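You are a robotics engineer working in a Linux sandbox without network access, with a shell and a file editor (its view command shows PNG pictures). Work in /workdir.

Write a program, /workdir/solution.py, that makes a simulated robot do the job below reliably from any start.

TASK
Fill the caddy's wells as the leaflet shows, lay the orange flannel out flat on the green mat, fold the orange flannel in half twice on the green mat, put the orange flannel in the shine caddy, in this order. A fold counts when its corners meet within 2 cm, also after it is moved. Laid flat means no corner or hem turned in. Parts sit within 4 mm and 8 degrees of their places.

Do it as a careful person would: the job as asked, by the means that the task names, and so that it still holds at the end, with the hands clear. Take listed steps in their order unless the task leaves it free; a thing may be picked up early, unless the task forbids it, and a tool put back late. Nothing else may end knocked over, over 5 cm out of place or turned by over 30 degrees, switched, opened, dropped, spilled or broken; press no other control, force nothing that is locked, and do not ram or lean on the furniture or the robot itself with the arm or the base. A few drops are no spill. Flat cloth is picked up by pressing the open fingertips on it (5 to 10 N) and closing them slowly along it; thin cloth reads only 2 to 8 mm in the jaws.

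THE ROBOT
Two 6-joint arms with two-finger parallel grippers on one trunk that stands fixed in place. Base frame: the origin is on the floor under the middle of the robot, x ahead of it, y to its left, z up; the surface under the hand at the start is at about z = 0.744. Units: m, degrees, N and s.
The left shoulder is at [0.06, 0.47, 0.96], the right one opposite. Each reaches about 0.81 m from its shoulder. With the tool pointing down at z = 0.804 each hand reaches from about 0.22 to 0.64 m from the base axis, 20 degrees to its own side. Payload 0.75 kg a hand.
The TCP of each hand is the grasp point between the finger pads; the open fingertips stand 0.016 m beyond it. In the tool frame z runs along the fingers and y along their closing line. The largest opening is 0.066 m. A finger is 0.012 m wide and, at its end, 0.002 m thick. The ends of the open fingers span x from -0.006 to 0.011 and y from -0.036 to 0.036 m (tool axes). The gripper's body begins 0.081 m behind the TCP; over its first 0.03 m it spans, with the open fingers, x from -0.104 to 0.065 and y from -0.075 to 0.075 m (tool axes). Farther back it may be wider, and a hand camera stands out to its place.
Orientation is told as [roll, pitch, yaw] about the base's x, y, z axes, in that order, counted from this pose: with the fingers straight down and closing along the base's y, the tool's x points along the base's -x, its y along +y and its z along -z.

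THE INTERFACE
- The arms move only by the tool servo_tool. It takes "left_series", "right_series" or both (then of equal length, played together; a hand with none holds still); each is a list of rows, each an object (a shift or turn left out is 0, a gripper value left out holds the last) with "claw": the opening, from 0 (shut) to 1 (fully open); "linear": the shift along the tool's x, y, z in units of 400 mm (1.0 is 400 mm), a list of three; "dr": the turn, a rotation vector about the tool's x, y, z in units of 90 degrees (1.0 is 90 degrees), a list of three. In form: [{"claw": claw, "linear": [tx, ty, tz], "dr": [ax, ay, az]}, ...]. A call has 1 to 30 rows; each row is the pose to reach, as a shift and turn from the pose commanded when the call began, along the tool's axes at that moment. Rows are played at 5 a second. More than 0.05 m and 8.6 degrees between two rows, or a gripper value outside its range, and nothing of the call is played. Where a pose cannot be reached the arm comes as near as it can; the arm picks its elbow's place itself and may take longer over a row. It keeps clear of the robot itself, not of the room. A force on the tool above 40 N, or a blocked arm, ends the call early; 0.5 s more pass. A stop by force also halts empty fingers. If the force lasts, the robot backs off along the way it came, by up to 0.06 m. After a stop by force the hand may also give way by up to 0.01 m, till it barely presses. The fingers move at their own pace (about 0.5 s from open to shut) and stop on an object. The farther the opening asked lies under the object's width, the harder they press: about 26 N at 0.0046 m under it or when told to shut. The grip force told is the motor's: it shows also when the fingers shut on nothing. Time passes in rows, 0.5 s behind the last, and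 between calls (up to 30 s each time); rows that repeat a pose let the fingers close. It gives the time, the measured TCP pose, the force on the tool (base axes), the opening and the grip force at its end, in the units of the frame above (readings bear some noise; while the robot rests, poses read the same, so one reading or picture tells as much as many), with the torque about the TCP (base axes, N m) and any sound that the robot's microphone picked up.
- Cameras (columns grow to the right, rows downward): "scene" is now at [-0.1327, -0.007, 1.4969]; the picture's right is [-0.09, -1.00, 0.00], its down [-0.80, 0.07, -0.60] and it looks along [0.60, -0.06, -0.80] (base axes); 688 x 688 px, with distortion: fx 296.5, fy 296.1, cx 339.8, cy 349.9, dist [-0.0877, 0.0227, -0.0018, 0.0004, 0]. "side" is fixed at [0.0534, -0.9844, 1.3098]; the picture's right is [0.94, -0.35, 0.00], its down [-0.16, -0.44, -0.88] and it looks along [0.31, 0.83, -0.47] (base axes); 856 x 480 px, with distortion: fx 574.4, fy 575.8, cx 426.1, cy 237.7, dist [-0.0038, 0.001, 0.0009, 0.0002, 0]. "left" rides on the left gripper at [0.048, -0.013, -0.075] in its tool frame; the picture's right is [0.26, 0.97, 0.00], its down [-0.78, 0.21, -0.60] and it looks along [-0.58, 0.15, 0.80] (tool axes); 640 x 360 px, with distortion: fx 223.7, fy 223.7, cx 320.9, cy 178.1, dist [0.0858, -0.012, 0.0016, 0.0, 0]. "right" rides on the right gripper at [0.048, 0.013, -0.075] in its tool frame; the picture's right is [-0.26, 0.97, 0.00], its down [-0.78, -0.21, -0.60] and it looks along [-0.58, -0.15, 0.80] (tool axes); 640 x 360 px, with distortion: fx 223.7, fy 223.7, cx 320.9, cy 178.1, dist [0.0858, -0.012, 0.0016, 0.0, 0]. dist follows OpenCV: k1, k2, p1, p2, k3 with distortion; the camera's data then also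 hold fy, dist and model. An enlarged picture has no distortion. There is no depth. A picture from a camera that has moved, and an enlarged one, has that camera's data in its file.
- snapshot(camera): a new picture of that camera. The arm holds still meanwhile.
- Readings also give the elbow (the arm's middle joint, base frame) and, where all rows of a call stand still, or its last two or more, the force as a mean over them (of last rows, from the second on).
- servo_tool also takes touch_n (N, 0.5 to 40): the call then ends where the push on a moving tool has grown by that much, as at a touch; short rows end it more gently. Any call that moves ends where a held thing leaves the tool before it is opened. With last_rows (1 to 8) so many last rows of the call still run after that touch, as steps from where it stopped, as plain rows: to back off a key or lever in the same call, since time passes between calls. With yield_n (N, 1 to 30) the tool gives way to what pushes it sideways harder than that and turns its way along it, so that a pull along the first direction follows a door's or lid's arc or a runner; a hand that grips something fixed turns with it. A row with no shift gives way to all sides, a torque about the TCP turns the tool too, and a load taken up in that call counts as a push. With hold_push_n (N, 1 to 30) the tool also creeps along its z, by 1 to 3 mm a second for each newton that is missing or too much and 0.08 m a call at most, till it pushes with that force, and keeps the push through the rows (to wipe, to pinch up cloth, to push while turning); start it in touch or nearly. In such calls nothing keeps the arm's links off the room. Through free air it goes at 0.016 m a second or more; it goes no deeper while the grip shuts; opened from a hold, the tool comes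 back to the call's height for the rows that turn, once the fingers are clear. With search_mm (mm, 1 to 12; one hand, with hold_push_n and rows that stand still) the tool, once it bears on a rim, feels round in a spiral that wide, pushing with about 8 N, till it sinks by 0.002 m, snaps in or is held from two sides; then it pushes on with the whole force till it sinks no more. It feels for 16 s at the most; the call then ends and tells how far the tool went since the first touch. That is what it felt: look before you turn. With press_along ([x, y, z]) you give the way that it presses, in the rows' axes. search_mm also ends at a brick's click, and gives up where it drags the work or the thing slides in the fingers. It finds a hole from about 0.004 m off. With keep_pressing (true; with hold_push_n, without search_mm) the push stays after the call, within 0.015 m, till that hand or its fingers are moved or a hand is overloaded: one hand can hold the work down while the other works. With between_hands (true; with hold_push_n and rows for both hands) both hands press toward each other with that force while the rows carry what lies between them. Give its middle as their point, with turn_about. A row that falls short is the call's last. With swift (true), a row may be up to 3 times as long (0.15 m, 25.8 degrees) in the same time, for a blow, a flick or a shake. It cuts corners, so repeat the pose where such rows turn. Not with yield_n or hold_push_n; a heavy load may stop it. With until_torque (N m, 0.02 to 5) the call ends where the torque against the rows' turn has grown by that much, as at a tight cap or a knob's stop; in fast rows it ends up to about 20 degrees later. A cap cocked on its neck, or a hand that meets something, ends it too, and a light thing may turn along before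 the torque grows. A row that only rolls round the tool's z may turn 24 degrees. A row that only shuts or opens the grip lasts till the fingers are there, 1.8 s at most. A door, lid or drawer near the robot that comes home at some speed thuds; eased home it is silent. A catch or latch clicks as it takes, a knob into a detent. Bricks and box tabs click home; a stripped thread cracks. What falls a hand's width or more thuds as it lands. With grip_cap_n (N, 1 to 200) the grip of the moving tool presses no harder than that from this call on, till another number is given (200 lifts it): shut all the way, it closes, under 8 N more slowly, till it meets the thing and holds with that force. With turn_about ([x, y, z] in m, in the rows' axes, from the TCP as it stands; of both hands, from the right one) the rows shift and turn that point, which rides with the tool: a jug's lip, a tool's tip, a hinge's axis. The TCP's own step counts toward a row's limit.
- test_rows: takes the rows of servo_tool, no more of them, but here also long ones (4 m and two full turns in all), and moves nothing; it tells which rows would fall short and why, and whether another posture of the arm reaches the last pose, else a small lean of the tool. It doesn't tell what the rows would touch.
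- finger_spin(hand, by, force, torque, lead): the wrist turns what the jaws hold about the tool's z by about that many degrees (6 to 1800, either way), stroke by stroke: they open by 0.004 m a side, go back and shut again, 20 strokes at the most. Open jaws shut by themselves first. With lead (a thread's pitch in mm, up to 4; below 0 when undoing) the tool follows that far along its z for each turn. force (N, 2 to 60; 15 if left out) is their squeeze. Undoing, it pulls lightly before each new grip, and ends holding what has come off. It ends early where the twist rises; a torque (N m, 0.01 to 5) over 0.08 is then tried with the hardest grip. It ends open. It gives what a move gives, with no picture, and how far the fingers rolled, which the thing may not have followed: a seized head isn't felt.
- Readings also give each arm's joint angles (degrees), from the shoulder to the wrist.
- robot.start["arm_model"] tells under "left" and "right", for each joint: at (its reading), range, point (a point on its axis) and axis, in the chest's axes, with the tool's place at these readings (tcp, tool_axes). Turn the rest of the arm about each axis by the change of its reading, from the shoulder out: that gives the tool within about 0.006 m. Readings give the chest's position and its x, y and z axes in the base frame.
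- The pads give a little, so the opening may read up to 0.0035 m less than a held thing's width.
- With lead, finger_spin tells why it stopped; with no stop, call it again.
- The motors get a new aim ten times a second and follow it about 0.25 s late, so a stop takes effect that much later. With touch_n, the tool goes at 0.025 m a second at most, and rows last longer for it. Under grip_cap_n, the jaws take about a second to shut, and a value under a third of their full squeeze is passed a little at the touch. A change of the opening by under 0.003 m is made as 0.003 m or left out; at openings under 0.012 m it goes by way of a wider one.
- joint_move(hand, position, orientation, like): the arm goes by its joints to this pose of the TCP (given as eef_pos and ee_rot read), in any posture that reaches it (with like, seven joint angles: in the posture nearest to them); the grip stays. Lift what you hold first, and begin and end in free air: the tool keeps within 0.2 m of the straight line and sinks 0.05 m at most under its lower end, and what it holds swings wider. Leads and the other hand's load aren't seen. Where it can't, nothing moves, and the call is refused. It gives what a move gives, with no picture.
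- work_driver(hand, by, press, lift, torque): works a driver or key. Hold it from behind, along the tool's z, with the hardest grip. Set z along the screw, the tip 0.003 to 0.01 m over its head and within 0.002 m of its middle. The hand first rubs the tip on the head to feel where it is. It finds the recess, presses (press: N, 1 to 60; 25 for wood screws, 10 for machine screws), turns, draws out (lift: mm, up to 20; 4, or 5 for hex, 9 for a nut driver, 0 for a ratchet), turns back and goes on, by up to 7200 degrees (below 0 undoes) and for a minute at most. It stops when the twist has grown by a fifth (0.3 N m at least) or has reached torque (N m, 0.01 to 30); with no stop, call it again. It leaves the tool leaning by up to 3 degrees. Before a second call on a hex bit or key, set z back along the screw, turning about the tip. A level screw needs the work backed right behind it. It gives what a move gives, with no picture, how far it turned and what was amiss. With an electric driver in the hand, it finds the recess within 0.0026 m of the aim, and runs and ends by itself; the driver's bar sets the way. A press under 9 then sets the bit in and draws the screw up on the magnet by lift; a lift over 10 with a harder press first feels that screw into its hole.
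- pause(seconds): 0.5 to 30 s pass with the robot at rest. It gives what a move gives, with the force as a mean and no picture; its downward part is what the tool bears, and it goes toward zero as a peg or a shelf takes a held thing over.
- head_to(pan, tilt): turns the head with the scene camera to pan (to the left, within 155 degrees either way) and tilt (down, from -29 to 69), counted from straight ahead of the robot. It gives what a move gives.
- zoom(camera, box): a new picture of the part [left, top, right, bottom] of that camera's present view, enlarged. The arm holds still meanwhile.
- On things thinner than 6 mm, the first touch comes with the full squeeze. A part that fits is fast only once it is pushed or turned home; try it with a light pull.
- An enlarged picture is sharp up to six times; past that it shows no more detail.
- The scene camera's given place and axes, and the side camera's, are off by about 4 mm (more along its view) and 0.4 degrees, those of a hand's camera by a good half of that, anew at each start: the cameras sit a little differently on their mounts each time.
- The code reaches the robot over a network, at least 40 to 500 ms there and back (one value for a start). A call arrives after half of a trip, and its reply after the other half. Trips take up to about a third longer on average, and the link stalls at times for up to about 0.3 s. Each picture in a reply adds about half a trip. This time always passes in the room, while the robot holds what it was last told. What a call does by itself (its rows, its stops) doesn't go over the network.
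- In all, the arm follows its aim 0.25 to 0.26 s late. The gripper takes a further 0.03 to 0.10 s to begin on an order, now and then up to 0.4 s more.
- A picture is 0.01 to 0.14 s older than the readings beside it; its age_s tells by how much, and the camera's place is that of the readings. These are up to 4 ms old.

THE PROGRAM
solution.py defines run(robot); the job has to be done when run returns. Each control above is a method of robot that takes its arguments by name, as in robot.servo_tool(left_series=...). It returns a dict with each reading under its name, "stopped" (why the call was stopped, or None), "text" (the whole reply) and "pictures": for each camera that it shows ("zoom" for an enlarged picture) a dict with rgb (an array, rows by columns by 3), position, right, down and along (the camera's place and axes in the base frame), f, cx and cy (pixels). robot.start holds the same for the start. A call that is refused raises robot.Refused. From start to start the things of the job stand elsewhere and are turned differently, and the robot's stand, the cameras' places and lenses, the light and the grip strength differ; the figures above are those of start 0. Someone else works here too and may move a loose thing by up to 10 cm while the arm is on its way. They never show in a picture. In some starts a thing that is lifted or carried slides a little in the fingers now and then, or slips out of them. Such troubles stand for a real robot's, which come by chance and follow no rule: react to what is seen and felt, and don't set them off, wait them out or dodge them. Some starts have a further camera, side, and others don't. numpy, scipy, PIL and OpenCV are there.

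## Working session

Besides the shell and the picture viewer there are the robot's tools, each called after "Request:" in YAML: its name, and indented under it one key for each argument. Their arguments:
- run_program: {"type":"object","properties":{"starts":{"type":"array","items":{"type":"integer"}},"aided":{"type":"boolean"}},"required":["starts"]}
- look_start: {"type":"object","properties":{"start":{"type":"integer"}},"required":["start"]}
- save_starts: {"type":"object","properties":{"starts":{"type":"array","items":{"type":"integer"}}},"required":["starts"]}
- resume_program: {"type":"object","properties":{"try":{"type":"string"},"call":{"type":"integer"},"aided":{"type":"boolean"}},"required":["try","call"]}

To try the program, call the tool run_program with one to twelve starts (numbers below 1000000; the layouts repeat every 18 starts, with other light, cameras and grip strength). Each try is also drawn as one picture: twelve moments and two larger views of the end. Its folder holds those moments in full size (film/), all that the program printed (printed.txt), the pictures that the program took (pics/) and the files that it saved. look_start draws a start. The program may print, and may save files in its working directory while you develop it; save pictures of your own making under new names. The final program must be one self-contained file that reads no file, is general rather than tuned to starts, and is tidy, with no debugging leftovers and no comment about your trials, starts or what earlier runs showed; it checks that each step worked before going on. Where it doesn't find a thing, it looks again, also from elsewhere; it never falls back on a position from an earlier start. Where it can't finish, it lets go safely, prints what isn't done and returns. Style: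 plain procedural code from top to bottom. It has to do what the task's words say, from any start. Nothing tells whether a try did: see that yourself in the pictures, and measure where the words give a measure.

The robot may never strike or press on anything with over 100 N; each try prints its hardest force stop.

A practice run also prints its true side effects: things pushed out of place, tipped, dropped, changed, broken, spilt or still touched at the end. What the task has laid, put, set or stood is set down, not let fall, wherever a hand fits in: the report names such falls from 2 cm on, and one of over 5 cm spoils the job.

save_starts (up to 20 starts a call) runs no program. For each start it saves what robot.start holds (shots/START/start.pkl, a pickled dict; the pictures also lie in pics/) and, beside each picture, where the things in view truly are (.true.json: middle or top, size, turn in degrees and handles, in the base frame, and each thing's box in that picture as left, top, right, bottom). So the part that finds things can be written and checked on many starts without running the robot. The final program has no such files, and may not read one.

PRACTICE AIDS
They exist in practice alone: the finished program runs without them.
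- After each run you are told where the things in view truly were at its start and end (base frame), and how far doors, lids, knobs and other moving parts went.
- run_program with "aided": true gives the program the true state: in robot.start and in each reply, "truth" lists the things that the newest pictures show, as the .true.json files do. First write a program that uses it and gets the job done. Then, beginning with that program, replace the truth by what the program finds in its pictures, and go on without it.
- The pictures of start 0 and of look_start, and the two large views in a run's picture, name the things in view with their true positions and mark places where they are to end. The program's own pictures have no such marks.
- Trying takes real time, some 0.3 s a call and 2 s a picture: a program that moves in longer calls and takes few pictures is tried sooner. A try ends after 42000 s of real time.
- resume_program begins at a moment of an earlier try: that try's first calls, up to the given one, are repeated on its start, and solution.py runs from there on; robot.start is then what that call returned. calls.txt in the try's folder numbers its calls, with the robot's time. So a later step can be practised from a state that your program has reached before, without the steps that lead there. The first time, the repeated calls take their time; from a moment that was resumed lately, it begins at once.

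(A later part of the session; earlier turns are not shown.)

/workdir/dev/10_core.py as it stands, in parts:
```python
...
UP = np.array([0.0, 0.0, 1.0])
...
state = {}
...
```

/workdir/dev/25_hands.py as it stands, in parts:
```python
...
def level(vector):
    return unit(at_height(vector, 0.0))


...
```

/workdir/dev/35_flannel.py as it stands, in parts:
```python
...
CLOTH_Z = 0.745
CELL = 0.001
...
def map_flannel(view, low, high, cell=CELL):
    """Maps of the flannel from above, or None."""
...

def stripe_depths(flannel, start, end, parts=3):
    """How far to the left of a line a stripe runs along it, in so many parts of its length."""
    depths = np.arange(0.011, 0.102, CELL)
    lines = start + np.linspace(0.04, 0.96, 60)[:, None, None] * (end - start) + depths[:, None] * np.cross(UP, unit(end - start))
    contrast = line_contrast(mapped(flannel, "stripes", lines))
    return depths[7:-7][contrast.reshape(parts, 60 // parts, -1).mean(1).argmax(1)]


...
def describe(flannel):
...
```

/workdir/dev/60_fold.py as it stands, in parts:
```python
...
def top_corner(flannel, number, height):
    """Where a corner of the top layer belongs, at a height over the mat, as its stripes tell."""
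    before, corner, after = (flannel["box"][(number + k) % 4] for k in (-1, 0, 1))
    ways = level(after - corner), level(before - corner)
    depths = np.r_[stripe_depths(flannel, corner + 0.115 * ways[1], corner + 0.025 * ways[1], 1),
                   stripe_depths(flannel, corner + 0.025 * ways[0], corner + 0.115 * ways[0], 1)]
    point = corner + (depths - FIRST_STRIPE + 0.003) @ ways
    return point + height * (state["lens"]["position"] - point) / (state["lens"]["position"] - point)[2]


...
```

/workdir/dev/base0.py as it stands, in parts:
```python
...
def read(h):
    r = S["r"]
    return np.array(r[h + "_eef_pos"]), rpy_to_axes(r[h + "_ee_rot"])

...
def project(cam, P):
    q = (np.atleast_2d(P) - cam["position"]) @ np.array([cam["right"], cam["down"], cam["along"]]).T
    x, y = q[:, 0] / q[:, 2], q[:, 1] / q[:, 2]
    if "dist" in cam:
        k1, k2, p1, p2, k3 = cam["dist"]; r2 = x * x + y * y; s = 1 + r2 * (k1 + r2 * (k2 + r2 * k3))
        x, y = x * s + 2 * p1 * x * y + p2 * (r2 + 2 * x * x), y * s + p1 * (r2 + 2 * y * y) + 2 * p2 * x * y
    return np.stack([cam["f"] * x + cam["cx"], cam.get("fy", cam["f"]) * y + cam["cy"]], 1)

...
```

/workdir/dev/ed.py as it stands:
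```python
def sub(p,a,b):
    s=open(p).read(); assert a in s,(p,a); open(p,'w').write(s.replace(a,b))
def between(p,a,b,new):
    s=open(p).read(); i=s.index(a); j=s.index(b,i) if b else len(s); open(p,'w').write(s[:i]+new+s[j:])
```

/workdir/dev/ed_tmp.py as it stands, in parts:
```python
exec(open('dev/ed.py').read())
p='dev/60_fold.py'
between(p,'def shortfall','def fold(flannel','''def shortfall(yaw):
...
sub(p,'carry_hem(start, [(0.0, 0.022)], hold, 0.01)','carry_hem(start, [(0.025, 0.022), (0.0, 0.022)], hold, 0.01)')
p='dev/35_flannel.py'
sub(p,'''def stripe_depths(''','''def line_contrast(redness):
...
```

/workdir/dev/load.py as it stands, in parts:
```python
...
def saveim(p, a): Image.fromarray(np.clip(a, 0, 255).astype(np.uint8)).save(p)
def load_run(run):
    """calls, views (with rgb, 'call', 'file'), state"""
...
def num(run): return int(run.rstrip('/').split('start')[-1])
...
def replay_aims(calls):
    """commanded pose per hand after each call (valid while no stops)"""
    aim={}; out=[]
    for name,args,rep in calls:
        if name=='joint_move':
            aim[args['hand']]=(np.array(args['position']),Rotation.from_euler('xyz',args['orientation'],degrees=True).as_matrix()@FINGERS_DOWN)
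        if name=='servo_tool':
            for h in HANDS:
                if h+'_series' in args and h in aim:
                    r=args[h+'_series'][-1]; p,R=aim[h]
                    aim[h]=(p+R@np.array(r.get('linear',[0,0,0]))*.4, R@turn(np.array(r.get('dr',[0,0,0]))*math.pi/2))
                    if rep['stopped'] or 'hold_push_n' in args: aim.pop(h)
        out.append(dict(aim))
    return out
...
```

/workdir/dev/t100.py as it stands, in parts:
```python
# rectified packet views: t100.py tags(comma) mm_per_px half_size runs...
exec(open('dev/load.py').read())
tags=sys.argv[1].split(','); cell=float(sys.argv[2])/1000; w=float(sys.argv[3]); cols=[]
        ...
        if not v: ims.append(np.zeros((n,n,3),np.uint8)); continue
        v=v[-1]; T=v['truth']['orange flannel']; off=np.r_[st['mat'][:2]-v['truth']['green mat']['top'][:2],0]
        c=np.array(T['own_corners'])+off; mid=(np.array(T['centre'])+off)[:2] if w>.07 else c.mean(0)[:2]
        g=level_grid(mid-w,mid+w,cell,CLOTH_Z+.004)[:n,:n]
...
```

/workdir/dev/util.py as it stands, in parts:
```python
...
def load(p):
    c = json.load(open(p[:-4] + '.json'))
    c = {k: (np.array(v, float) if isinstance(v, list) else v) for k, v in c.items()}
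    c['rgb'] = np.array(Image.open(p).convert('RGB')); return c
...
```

View /workdir/pics/m.png

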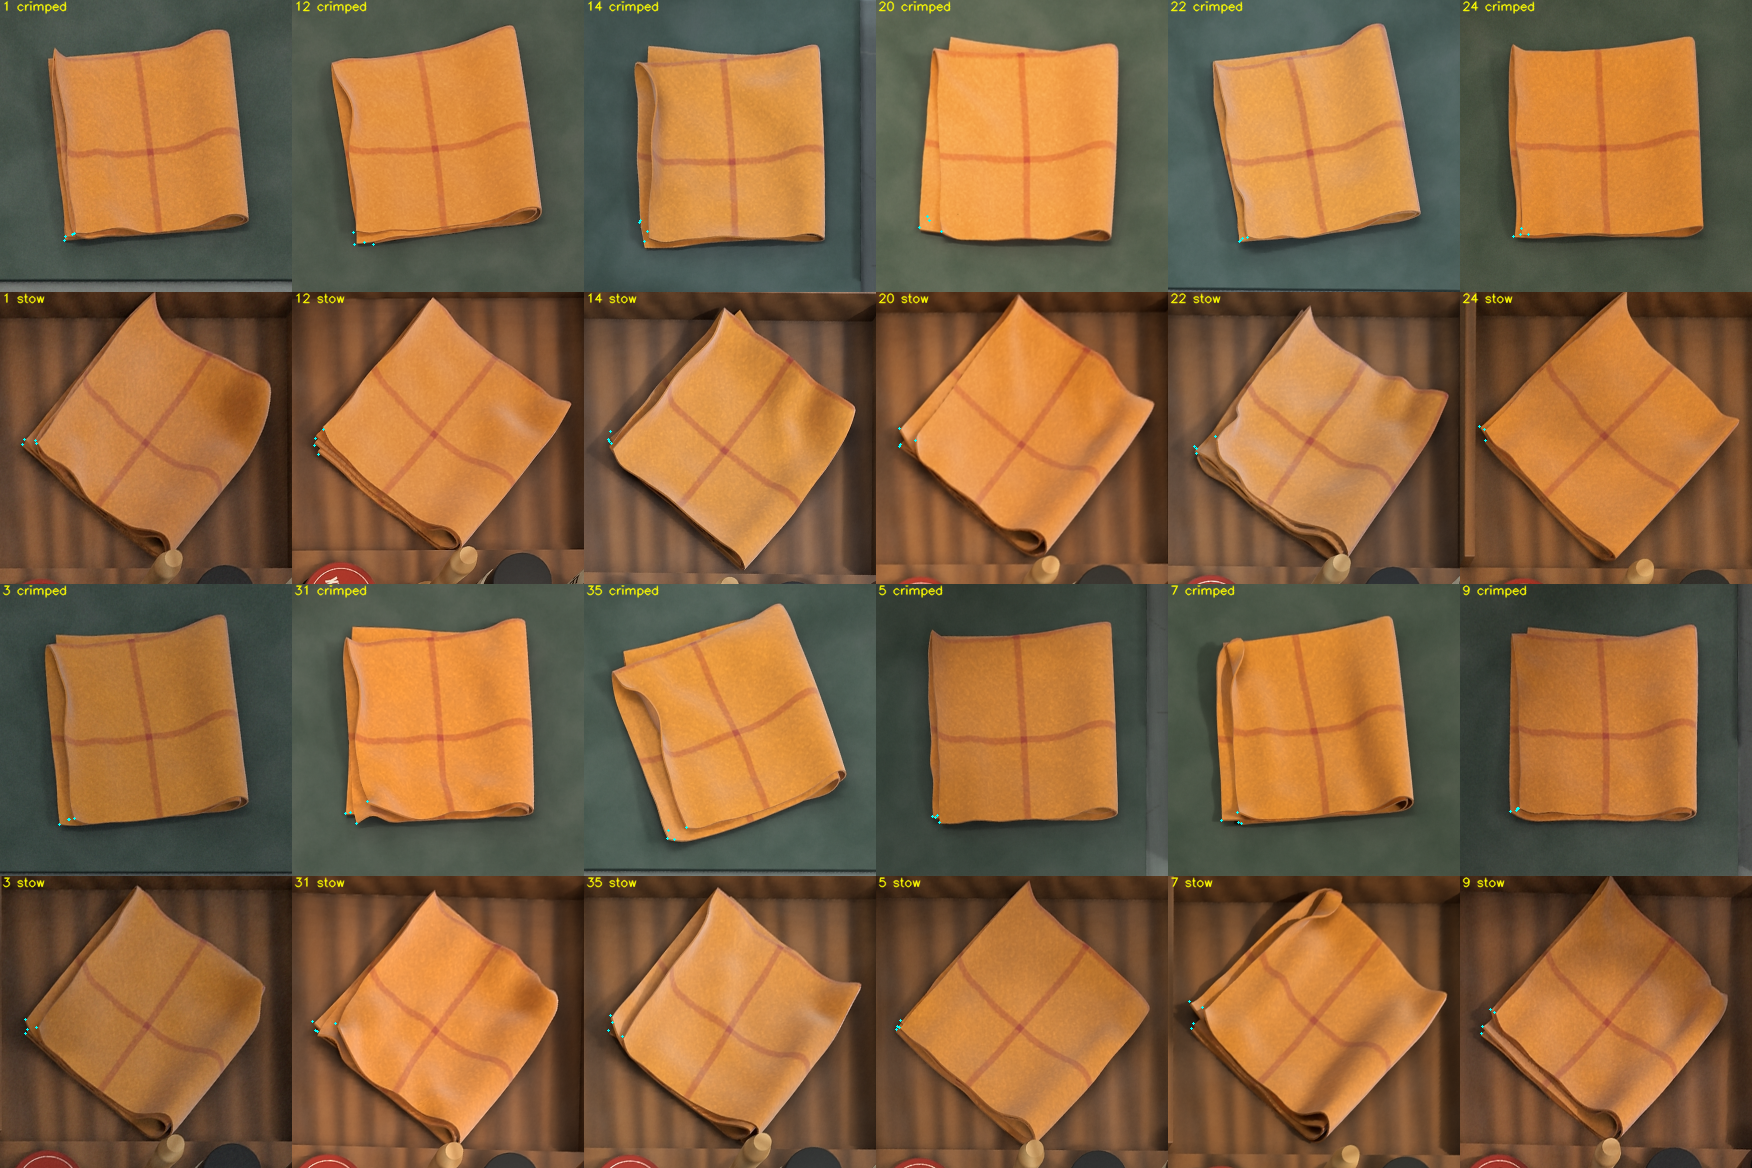

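```bash
cd /workdir && cat > dev/t101.py <<'EOF'
# raw crops round the true corners: t101.py tags(comma) half_size px runs...
exec(open('dev/load.py').read())
tags=sys.argv[1].split(','); w=float(sys.argv[2]); n=int(sys.argv[3]); cols=[]
for run in sys.argv[4:]:
    calls,views,st=load_run(run); state.update(st); ims=[]
    for t in tags:
        v=[v for v in views if v.get('tag','').startswith(t)]
        if not v: ims.append(np.zeros((n,n,3),np.uint8)); continue
        v=v[-1]; T=v['truth']['orange flannel']; off=np.r_[st['mat'][:2]-v['truth']['green mat']['top'][:2],0]
        c=np.array(T['own_corners'])+off
        mid=c.mean(0) if np.ptp(c[:,0])<.1 else c[np.argsort(c[:,0])[:2]].mean(0)
        p=project(v,mid); r=w*v['f']/np.linalg.norm(mid-v['position']); s=n/2/r
        M=np.array([[s,0,n/2-s*p[0]],[0,s,n/2-s*p[1]]]); im=cv2.warpAffine(v['rgb'],M,(n,n),flags=cv2.INTER_CUBIC)
        for q in project(v,c): cv2.circle(im,tuple(int(a) for a in M@np.r_[q,1]),2,(0,255,255),-1)
        cv2.putText(im,'%d %s'%(num(run),t),(2,10),0,.4,(255,255,0),1,cv2.LINE_AA); ims.append(im)
    cols.append(np.vstack(ims))
k=min(len(cols),int(1800/n)); cols+=[cols[0]*0]*(-len(cols)%k)
saveim('pics/m.png',np.vstack([np.hstack(cols[i:i+k]) for i in range(0,len(cols),k)]))
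EOF
python3 dev/t101.py "look laid,look second,look stroked,look crimped" 0.05 290 runs/112_start{1,5,22,24,31,35}
```

```text
(no output)
```

View /workdir/pics/m.png

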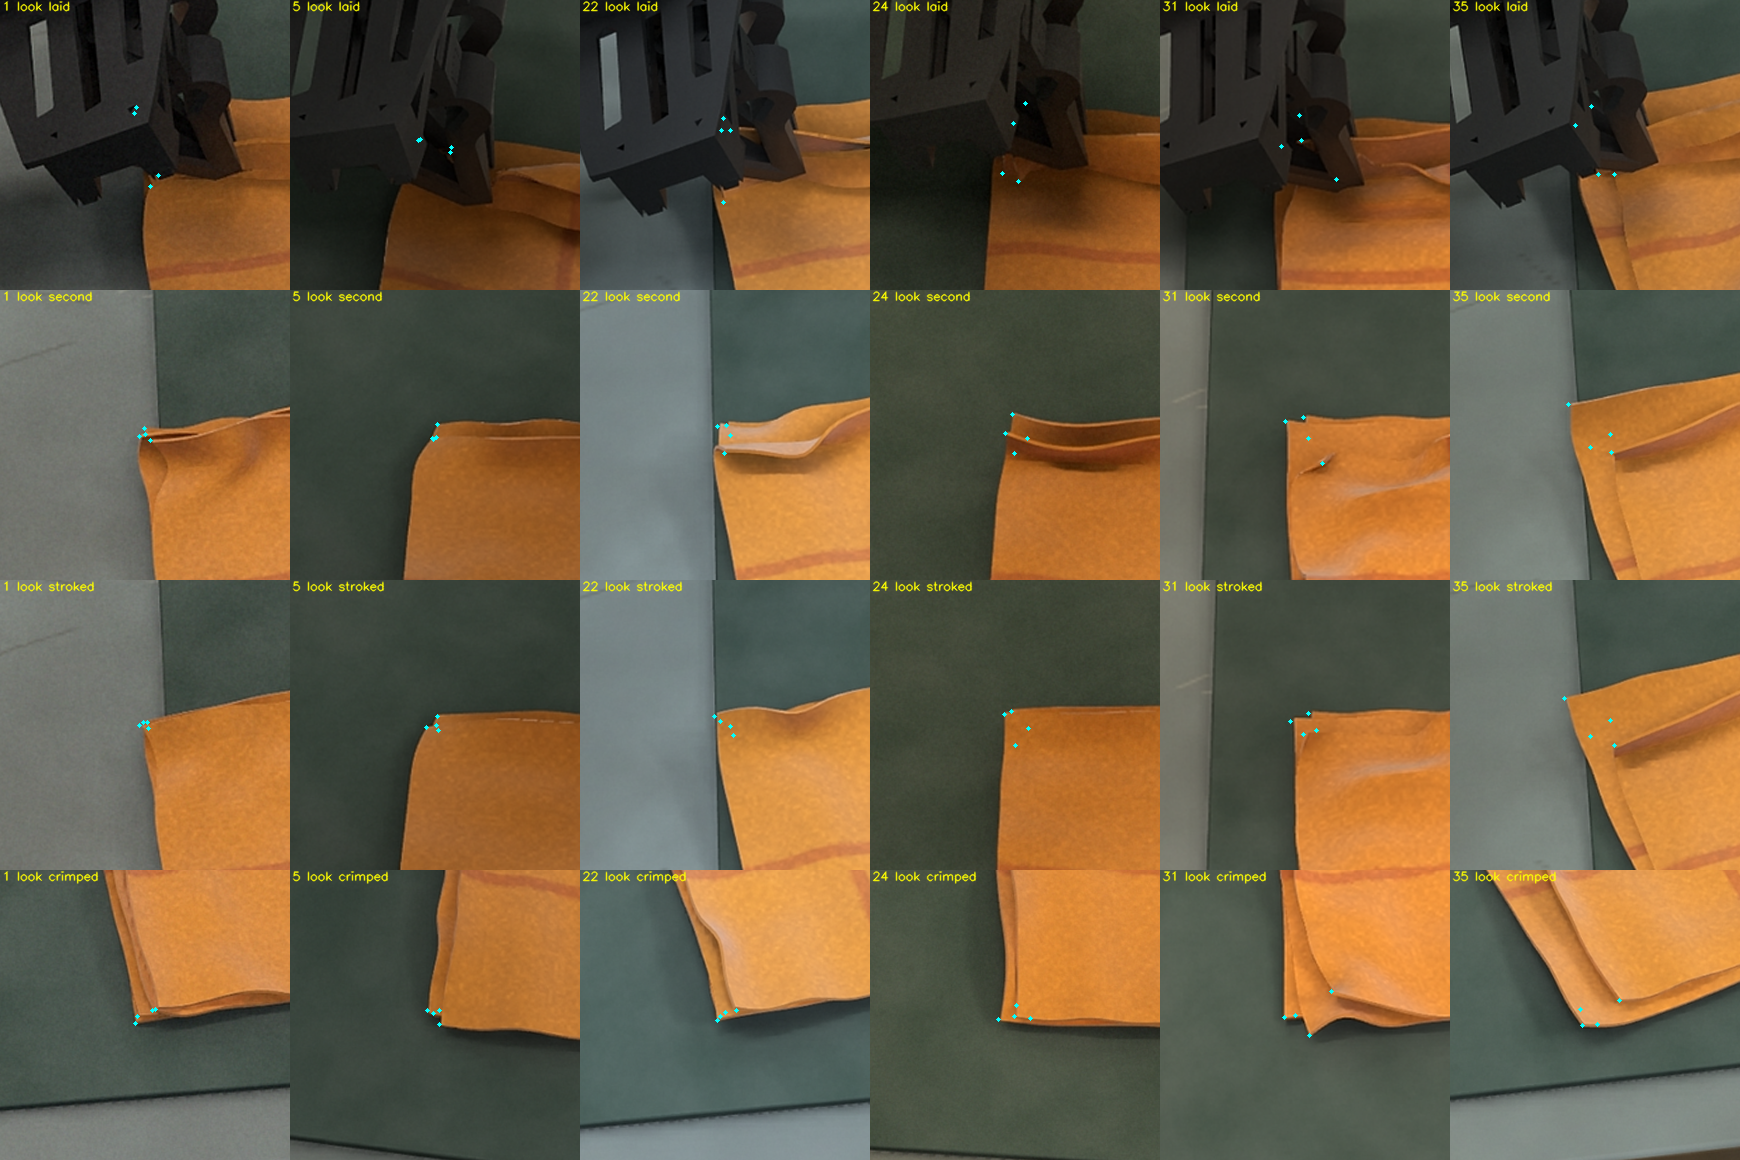

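```bash
cd /workdir && cat dev/resume.py; for s in 22 31 7 35; do grep "MARK look \(turned\|second\)" runs/112_start$s/log.txt; done; sed -n '/MARK look second/,/MARK look stroked/p' runs/112_start35/log.txt | cut -c1-200; sed -n '/MARK look second/,/MARK look stroked/p' runs/112_start14/log.txt | cut -c1-200;  grep -h "CRIMP\|ridge" runs/112_start{22,31,7}/log.txt | cut -c1-200
```

```text
# resume.py run mark [run mark ...] -> dev/_state.py
import sys, pickle, base64, zlib
ms = []
for run, mark in zip(sys.argv[1::2], sys.argv[2::2]):
    m = pickle.load(open(run + '/marks.pkl', 'rb'))[mark]; ms.append(m)
    print(run, 'call', m[0], 'clock', m[1]['readings']['clock'])
open('/workdir/dev/_state.py', 'w').write('\nSAVED = %r\n' % base64.b64encode(zlib.compress(pickle.dumps(ms))))
435 t673 MARK look second_fold
465 t727 MARK look turned fold
498 t786 MARK look second_fold
528 t844 MARK look turned fold
549 t865 MARK look second_fold
578 t918 MARK look turned fold
471 t703 MARK look second_fold
501 t758 MARK look turned fold
471 t703 MARK look second_fold
471 t703 PAIRS [ 9. 21. 23. 26. 29. 32.]
471 t703 IRON [0.56   0.0545 0.752 ] [ 0.5763 -0.0726  0.752 ] True
481 t722    swept left [0.5249 0.0344 0.7509] miss [-3.8 -3.2  2.5] lean 18 Fz 9.6 w 0.0659 0.1
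481 t722    swept right [ 0.5394 -0.0631  0.7525] miss [-2.5  0.9  3.9] lean 24 Fz 10.9 w 0.0659 0.1
487 t733 CLOTH look stroked fold A 0.281 S [148. 149. 141. 132.] G [6. 6. 2. 4.] N 90 [  6.   3.   2.  -2.   2.   5. 142.] 0.27 [[0.5, 0.049, 0.758], [0.493, 0.042, 0.745], [0.498, 0.035, 0.746], [0.4
487 t733 MARK look stroked fold.
475 t763 MARK look second_fold
475 t763 PAIRS [ 7.  7. 19. 22. 25. 28.]
475 t763 IRON [0.5474 0.0873 0.752 ] [ 0.5557 -0.0405  0.752 ] False
477 t763 CLOTH look stroked fold A 0.281 S [150. 144. 140. 137.] G [ 4.  1.  1. 13.] N 89 [  1.   3.   2.   4.   1.   4. 143.] 0.26 [[0.499, 0.083, 0.762], [0.493, 0.08, 0.765], [0.509, 0.068, 0.745],
477 t763 MARK look stroked fold.
372 t562 CRIMP right [ 0.5248 -0.1989  0.748 ] -173 -173 [0. 0. 0.]
465 t727 CRIMP right [ 0.3575 -0.0385  0.752 ] -83 -83 [0. 0. 0.]
432 t672 CRIMP right [ 0.5184 -0.1826  0.748 ] 179 179 [0. 0. 0.]
528 t844 CRIMP right [ 0.3279 -0.0225  0.752 ] -90 -90 [0. 0. 0.]
344 t526 CRIMP right [ 0.2873 -0.2187  0.745 ] 46 46 [0. 0. 0.]
428 t665 CRIMP left [0.2926 0.0379 0.745 ] -18 -18 [0. 0. 0.]
484 t751 CRIMP right [ 0.5128 -0.2108  0.748 ] -180 -180 [0. 0. 0.]
578 t918 CRIMP right [ 0.3224 -0.0245  0.752 ] -86 -86 [0. 0. 0.]
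```

```bash
cd /workdir && cat dev/25_hands.py; grep -n "^def \|^[A-Z_]* = " dev/10_core.py | cut -c1-140
```

```text
# ---------------------------------------------------------------- placing the fingertips

# Points that enclose the gripper's body, the housing on its front and the camera on its back, in tool axes.
HAND_HULL = np.array([[x, y, z] for x in (-0.035, 0.035) for y in (-0.075, 0.075) for z in (-0.075, -0.15)]
                     + [[x, y, z] for x, z in ((-0.104, -0.081), (-0.13, -0.11), (-0.11, -0.15), (0.068, -0.06))
                        for y in (-0.028, 0.028)])


def tips_at(point, axes):
    return point - axes @ FINGERTIP, axes


def tips_of(hand):
    position, axes = hand_pose(hand)
    return position + axes @ FINGERTIP


def shifted(pose, shift):
    return pose[0] + shift, pose[1]


def level(vector):
    return unit(at_height(vector, 0.0))


def other(hand):
    return HANDS[hand == "left"]


def nearer_first(point):
    return sorted(HANDS, key=lambda hand: np.linalg.norm(point - SHOULDER[hand]))


def surface_at(points):
    """The points on the bench, the mat or the caddy under or over these."""
    points = np.array(points, float)
    in_caddy = to_frame(state["caddy"], points)[..., :2]
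    on_mat = np.all(np.abs(to_frame(state["mat"], points)[..., :2]) < MAT_HALF + 0.01, -1)
    points[..., 2] = np.where(np.all(np.abs(in_caddy) < CADDY_HALF, -1),
                              np.where(in_caddy[..., 0] < DECK_BACK, DECK_Z, TRAY_Z), np.where(on_mat, MAT_Z, BENCH_Z))
    return points


def is_free(hand, position, axes, width=0.05):
    """Whether a pose is within reach, with a little to spare, and clear of bench, robot's stand and leaflet."""
    if not within_reach(hand, position + 0.012 * outward(hand, position) - 0.01 * UP, axes):
        return False
    fingers = [[x * (0.008 + 0.3 * rise), y * (width / 2 + 0.004 + 0.55 * rise), TIP - rise]
               for rise in np.arange(0.036, 0.08, 0.006) for x in (1, -1) for y in (1, -1)]
    shape = np.r_[HAND_HULL, fingers]
    aim = motor_aim(hand, readings_for(hand, position, axes), 0.0)
    hull = position + shape @ axes.T
    both = np.r_[hull, aim[0] + shape @ aim[1].T]
    beyond = to_frame(state["mat"], hull)[:, 0] - MAT_HALF - 0.5 * (hull[:, 2] - BENCH_Z)
    return bool(hull[:, 2].min() > MAT_Z + 0.006 and not np.any((both[:, 0] < PLATFORM_X) & (both[:, 2] < PLATFORM_Z + 0.005))
                and not np.any((beyond > 0) & (hull[:, 2] < 1.03) & (hull[:, 1] < state["mat"][1] + 0.13)))


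def leaning(hand, point, facing, toward, leans, tilt=np.zeros(3)):
    """The first free pose with the fingertips at a point, among those that lean toward a direction by these degrees."""
    for lean in leans:
        pose = tips_at(point, tool_axes(facing, np.radians(lean * toward + tilt)))
        if is_free(hand, *pose):
            return pose
    return None


def carrying(hand, point, facing, tilt=np.zeros(3), least=0):
    """A free pose with the fingertips at a point, or as near it as there is one, leaning no more than it must."""
    home = at_height(SHOULDER[hand] + 0.35 * heading(-0.7 * SIDE[hand]), max(point[2], 0.9))
    for share in np.linspace(0, 1, 41):
        place = point + share * (home - point)
        pose = (leaning(hand, place, facing, outward(hand, place), range(least, 75, 2), tilt)
                or leaning(hand, place, facing, -heading(0), range(3, 31, 3), tilt))
        if pose is not None:
            return pose
    raise Trouble("a place is out of reach")


def apart(poses):
    """Whether the two hands are clear of each other in these poses."""
    hulls = [poses[hand][0] + HAND_HULL @ poses[hand][1].T for hand in HANDS]
    ways = np.array([heading(angle) + slope * UP for angle in np.arange(0, 6.3, 0.1) for slope in (-0.4, -0.2, 0, 0.2, 0.4)]).T
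    return bool(np.any((hulls[0] @ ways).min(0) > (hulls[1] @ ways).max(0)))


def side_by_side(wanted):
    """Poses of both hands, each for a point, a facing and a tilt. They lean outward till they are clear of each other."""
    for least in range(0, 50, 6):
        poses = {hand: carrying(hand, *wanted[hand], least) for hand in HANDS}
        if apart(poses):
            break
    return poses


def go(poses, shift=np.zeros(3), **options):
    return follow({hand: [shifted(pose, shift)] for hand, pose in poses.items()}, **options)


def goals(hands):
    return {hand: state["goal"][hand] for hand in hands}


def approach(poses, height=0.07):
    """Brings hands from where they are to a height over their poses, keeping well above the bench."""
    paths = {}
    for hand, pose in poses.items():
        above = shifted(pose, height * UP)
        on_way = blend(hand, state["goal"][hand], above, 0.6, True)
        paths[hand] = [(at_height(on_way[0], max(on_way[0][2], 0.93)), on_way[1]), above]
    follow(paths, step=0.045, swing=True)


def push_down(hands, push):
    """The options of a call in which the hands press straight down."""
    down = np.zeros(3)
    for hand in hands:
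        high, low = (pose_of(hand, readings_for(hand, *shifted(state["goal"][hand], z * UP))) for z in (0.0, -0.01))
        down += unit(low[0] - high[0]) @ state["aim"][hand][1]
    return {"hold_push_n": push, "press_along": unit(down).tolist()}


def pitched(facing, pitch):
    return tool_axes(facing, pitch * heading(facing))


def facing_of(hand):
    return attitude(state["goal"][hand][1])[0]


def held_point(hand):
    position, axes = state["goal"][hand]
    return position + axes @ FINGERTIP
14:HANDS = ("left", "right")
15:SIDE = {"left": 1.0, "right": -1.0}
16:SHOULDER = {hand: np.array([0.06, 0.47 * SIDE[hand], 0.96]) for hand in HANDS}
18:TIP = 0.016  # the fingertips beyond the TCP
19:FULL_OPENING = 0.066
20:JOINT_LOW = np.radians([-170, -85, 14, -150, 12, -165])
21:JOINT_HIGH = np.radians([170, 79.5, 160, 150, 120, 165])
22:JOINT_FRICTION = np.array([0.0031, 0.0139, 0.0120, 0.0032, 0.0041, 0.0071])  # rad of command lost to friction
23:JOINT_SOFTNESS = np.array([0.0, 0.029, 0.030, 0.045, 0.045, 0.056])  # rad of sag per unit of gravity load
24:JOINT_STIFFNESS = np.array([50.0, 300.0, 250.0, 12.0, 42.0, 12.0])  # N m for each rad
25:FINGERTIP = np.array([0.003, 0.0, TIP])  # midway between the ends of the fingers, in tool axes
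27:UP = np.array([0.0, 0.0, 1.0])
28:FINGERS_DOWN = np.diag([-1.0, 1.0, -1.0])
40:def unit(v):
44:def turn(vector):
48:def turn_between(start, end):
53:def at_height(point, z):
57:def heading(angle):
61:def bearing(vector):
65:def wrapped(angle, period=2 * math.pi):
69:def from_frame(frame, points):
74:def to_frame(frame, points):
80:def joints_of(hand, position, axes):
96:def arm_shape(hand, q):
108:def pose_of(hand, q):
113:def gravity_load(hand, q):
123:def joint_error(hand, q, errors):
129:def true_pose(hand, q, errors):
134:def readings_for(hand, position, axes):
141:def within_reach(hand, position, axes):
146:def tool_axes(facing, lean=np.zeros(3)):
151:def attitude(axes):
157:def outward(hand, position):
163:def command(name, **arguments):
170:def read_pose(hand):
176:def read_joints(hand):
180:def hand_pose(hand):
185:def opening(hand):
189:def give(hand, q):
195:def motor_aim(hand, q, going):
201:def play(aims, claws=None, **options):
223:def take_stock(hand):
231:def blend(hand, start, end, share, swing):
244:def follow(paths, step=0.03, swing=False, jaws=None, widths=None, **options):
278:def claw_ramp(hand, width, rows):
282:def short_rows(aims):
294:def move(hand, position, axes=None, **options):
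298:def settle(hands, tolerance=0.001, tries=4):
317:def set_jaws(widths, rows=1, **options):
323:def reset_aim(hand):
337:def park(hands):
358:def camera_axes(view):
362:def placed(view, position, axes):
366:def project(view, points):
378:def sight_lines(view, pixels):
385:def on_level(view, pixels, z):
391:def sample(image, pixels):
400:def level_grid(low, high, cell, z):
405:def corrected_scene(view, errors):
409:def scene_view():
415:def scene_zoom(points):
425:def corrected_hand(view, errors):
433:def in_tool_frame(view):
437:def hand_view(hand, box=None):
449:def begin(robot):
```

```bash
cd /workdir && python3 - <<'EOF'
exec(open('dev/ed.py').read())
sub('dev/35_flannel.py','''def stripe_depths(flannel, start, end, parts=3):
    """How far to the left of a line a stripe runs along it, in so many parts of its length."""
    depths = np.arange(0.011, 0.102, CELL)''','''def stripe_depths(flannel, start, end, parts=3, least=0.018):
    """How far to the left of a line a stripe runs along it, in so many parts of its length."""
    depths = np.arange(least - 7 * CELL, 0.102, CELL)''')
sub('dev/60_fold.py','''corner + 0.025 * ways[1], 1),
                   stripe_depths(flannel, corner + 0.025 * ways[0], corner + 0.115 * ways[0], 1)]''','''corner + 0.025 * ways[1], 1, 0.045),
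                   stripe_depths(flannel, corner + 0.025 * ways[0], corner + 0.115 * ways[0], 1, 0.045)]''')
EOF
cat > dev/t102.py <<'EOF'
# top_corner against truth, in the packet's frame (n2 = toward the fold-2 hem, n1 = toward the open side), relative to L1
exec(open('dev/load.py').read())
def log(*a): pass
def remap(v):
    T=v['truth']['orange flannel']; m=np.array(T['centre']); m[2]=CLOTH_Z
    return describe(map_flannel(v,m-.17,m+.17))
def layers(views):
    """order of own corners: L1..L4"""
    c0=[v for v in views if v.get('tag','').startswith('look round')][-1]; c0=np.array(c0['truth']['orange flannel']['own_corners'])
    far=np.argsort(-c0[:,0]); A=far[:2][np.argsort(c0[far[:2],1])]; B=far[2:][np.argsort(c0[far[2:],1])]
    return [A[0],B[0],B[1],A[1]]
if __name__=='__main__' and sys.argv[0].endswith('t102.py'):
  for run in sys.argv[1:]:
    calls,views,st=load_run(run); state.update(st); o=layers(views); print(run)
    vs=[v for v in views if v.get('tag','').startswith('look')]
    cut=[i for i,v in enumerate(vs) if 'second' in v['tag']]
    if not cut: continue
    for v in vs[cut[-1]:]:
        if 'laid' in v['tag']: continue
        f=remap(v); c=np.array(v['truth']['orange flannel']['own_corners'])[o]+np.r_[st['mat'][:2]-v['truth']['green mat']['top'][:2],0]
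        k=np.linalg.norm(f['box']-c.mean(0),axis=1).argmin(); b=f['box']
        n2=level(b[k]-b[(k+1)%4]); n1=np.cross(UP,n2); R=np.array([n2,n1,UP]).T
        rel=lambda p:'(%3.0f %3.0f %2.0f)'%tuple(1000*(p-c[0])@R)
        print('  %-9s'%v['tag'][5:14],'z%.0f'%(1000*c[0,2]-744),*[rel(p) for p in c[1:]],'max %2.0f'%(1000*max(np.linalg.norm(a-b) for a in c for b in c)),'| top',rel(top_corner(f,k,.007))[:8],'box',rel(b[k])[:8],'gap %.0f'%(1000*f['gaps'][k]))
EOF
python3 dev/t102.py runs/112_start*
```

```text
runs/112_start1
  second_fo z4 ( -1   0  4) (-14   2 15) (-17  -2 16) max 24 | top (-14   3 box (  5   3 gap 3
  stroked f z2 ( -1   0  4) ( -7   2 11) (-10   3 13) max 17 | top (-15   3 box (  7   3 gap 3
  turned fo z2 ( -2   0  4) ( -8   3 11) (-12   3 13) max 18 | top (-12   4 box ( -2   0 gap 1
  crimped f z2 ( -1   0  4) ( -6   2 10) ( -7   2 11) max 13 | top ( -9   2 box ( -1  -1 gap 0
  stow      z6 (  1  -1  3) ( -7   1  9) ( -9   4 11) max 15 | top (-11   6 box ( -3  -2 gap 3
runs/112_start12
  second_fo z3 (  7  -3  1) ( 13  -0  2) (  2  -9 20) max 23 | top (  4  -2 box ( 18   1 gap 2
  stroked f z2 (  7  -3  1) ( 12  -1  2) ( 10  -8 14) max 19 | top (  4  -2 box ( 21   1 gap 6
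  turned fo z2 (  6  -3  1) ( 12  -0  3) (  9  -6 15) max 19 | top (  4  -1 box ( 10  -1 gap 2
  crimped f z2 (  7  -2  0) ( 14  -1  1) ( 14  -5  9) max 18 | top (  5  -2 box ( 11  -2 gap 1
  stow      z6 (  6  -3  1) (  8  -6  2) (  7  -7 11) max 15 | top (  4  -2 box ( 10  -3 gap 7
runs/112_start14
  second_fo z1 ( -1   2  7) ( -9  16 17) (-15  13 20) max 28 | top (-14  14 box (  5  14 gap 4
  stroked f z1 ( -1   2  7) ( -9  16 17) (-15  13 20) max 28 | top (-15  14 box (  5  14 gap 4
  turned fo z1 ( -1   2  7) ( -8  17 16) (-16  15 20) max 30 | top ( -8  23 box ( -1  18 gap 9
  crimped f z1 ( -1   2  5) ( -3  16  2) ( -6  15 13) max 21 | top ( -8  24 box (  1  19 gap 4
  stow      z3 (  1  -0  7) ( -3   7  8) ( -7  12 16) max 21 | top ( -9  16 box ( -1   7 gap 6
runs/112_start20
  second_fo z1 ( -1   2  1) (  6   9  7) (-21   0 13) max 29 | top (-15  12 box ( 10  12 gap 3
  stroked f z1 ( -1   2  1) (  7   9  5) (-13  13 11) max 21 | top (-12  16 box ( 10  16 gap 7
  turned fo z1 ( -1   3  1) (  7   9  5) (-12  15 11) max 22 | top ( -9  19 box (  7  15 gap 8
  crimped f z1 ( -2   3  1) (  6  10  3) (-11  17 10) max 23 | top ( -9  22 box (  8  18 gap 9
  stow      z3 (  0   0  2) (  7  -2  9) ( -9   3 15) max 18 | top ( -5   8 box (  8  -1 gap 11
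runs/112_start22
  second_fo z5 (  3   1  2) (  2   4  4) (-24   4 20) max 32 | top ( -4   8 box (  6   8 gap 5
  stroked f z4 (  3   1  1) (  4   3  4) ( -4   6 17) max 18 | top ( -2   8 box (  9   7 gap 2
  turned fo z4 (  2   1  2) (  2   4  4) ( -6   6 19) max 21 | top ( -2   7 box (  1   3 gap 4
  crimped f z4 (  2   2  1) (  4   4  4) ( -2   8 14) max 16 | top ( -1   7 box (  0   4 gap 4
  stow      z9 (  4  -2  1) (  2  -1  2) ( -6  -2 17) max 19 | top ( -3   3 box (  0  -2 gap 7
runs/112_start24
  second_fo z2 (  6  -4  1) (  7   1 12) ( -8   2 19) max 24 | top ( -4  -2 box ( 16   5 gap 3
  stroked f z2 (  6  -4  2) ( 10   2  6) (  4   4 11) max 12 | top ( -1  -2 box ( 19   4 gap 3
  turned fo z2 (  6  -5  2) ( 11   2  6) (  4   3 12) max 13 | top ( -1  -2 box (  6  -0 gap 0
  crimped f z2 (  5  -4  1) ( 11   3  3) (  6   4  7) max 12 | top (  1  -2 box (  8  -0 gap 1
  stow      z4 (  5  -3  2) (  9  -1  4) (  3   1  8) max 10 | top ( -2  -4 box ( 10  -2 gap 5
runs/112_start3
  second_fo z1 ( -2   2  1) (  3   4 13) (-13  -4 16) max 21 | top ( -5   6 box ( 18   7 gap 4
  stroked f z1 ( -2   1  2) (  7   6  9) ( -6   1 10) max 14 | top ( -3   6 box ( 20   5 gap 5
  turned fo z1 ( -2   1  3) (  5   6 10) ( -7   3 10) max 13 | top ( -8   9 box (  4   5 gap 3
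  crimped f z1 ( -1   1  2) (  8   6  6) ( -3   7 13) max 15 | top ( -3   8 box (  7   6 gap 3
  stow      z4 (  0   0  4) (  4   1 11) ( -7   3 14) max 16 | top ( -5   2 box (  7  -2 gap 7
runs/112_start31
  second_fo z1 (  3   1  8) ( -1   7 11) (-23  -5 14) max 28 | top (-12   7 box (  4   8 gap 1
  stroked f z1 (  3   2  6) ( -2   8  8) (-14   4 15) max 21 | top (-12   9 box (  4   8 gap 0
  turned fo z1 (  3   1  6) ( -2   7  9) (-14   3 16) max 21 | top ( -6   9 box (  3   6 gap 7
  crimped f z1 (  4   2  2) ( -3  11  5) (-12   3 17) max 22 | top ( -8  11 box (  1   8 gap 5
  stow      z3 (  5   0  5) ( -3   7  8) (-11   1 17) max 20 | top ( -6   6 box (  4  -2 gap 3
runs/112_start35
  second_fo z1 ( -3   8  0) (  1  12 20) (-25   5 20) max 32 | top ( -2  10 box ( 18  16 gap 7
  stroked f z2 ( -3   8 -1) (  6  13 12) (-26   6 19) max 34 | top ( -1  11 box ( 19  15 gap 6
  turned fo z2 ( -3   7 -1) (  5  12 12) (-27   6 18) max 33 | top (-11  10 box (  1  13 gap 7
  crimped f z1 ( -2   8  0) (  6  13 12) (-10   9 11) max 18 | top (-10  13 box (  2  15 gap 7
  stow      z5 ( -1   7  0) (  2  10 14) (-14  14 11) max 23 | top ( -9  14 box (  4   8 gap 10
runs/112_start5
  second_fo z1 ( -2  -1  3) (  1  -1  6) ( -5   0  6) max  8 | top ( -9   5 box ( 12   6 gap 10
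  stroked f z2 ( -3  -1  1) (  1  -0  3) ( -5   3  4) max  7 | top (-11   7 box ( 10   8 gap 9
  turned fo z2 ( -2  -1  2) (  1   1  3) ( -5   3  4) max  7 | top ( -9   9 box (  0   5 gap 5
  crimped f z2 ( -2  -1  1) (  2   1  3) ( -3   6  3) max  7 | top ( -7   6 box (  2   3 gap 3
  stow      z4 ( -0  -1  1) (  0  -5  3) ( -2  -1  3) max  6 | top ( -9   2 box (  3   0 gap 4
runs/112_start7
  second_fo z2 (  1  -0  4) ( 16  -3  4) ( -7  -4 20) max 28 | top ( -5  -2 box ( 15   2 gap 4
  stroked f z2 (  1  -0  2) ( 16  -3  4) ( -1  -1 16) max 21 | top ( -3  -2 box ( 16   2 gap 4
  turned fo z2 (  1  -0  2) ( 16  -2  3) ( -1  -2 17) max 22 | top (  5  -2 box ( 14  -1 gap 4
  crimped f z2 (  2  -0  2) ( 15  -1  5) (  3  -1 13) max 16 | top (  1  -2 box ( 15  -0 gap 4
  stow      z5 (  1  -2  2) ( 13  -8  6) (  1  -4 14) max 17 | top (  2  -5 box ( 14  -4 gap 13
runs/112_start9
  second_fo z1 ( -0  -1  3) ( -0   5 16) (-12  -1 19) max 23 | top ( -4   6 box ( 16  10 gap 7
  stroked f z1 ( -1   0  2) (  4   7  9) ( -2   4 14) max 15 | top ( -4   8 box ( 15  10 gap 5
  turned fo z1 ( -1   0  2) (  4   7 10) ( -4   5 13) max 14 | top ( -5  10 box (  6   8 gap 6
  crimped f z1 ( -1   0  2) (  4   7 10) ( -2   6 12) max 14 | top ( -6   9 box (  6   7 gap 5
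  stow      z8 (  1  -2  4) (  2 -12  8) ( -2 -10 10) max 14 | top ( -3   1 box (  9   0 gap 12
```

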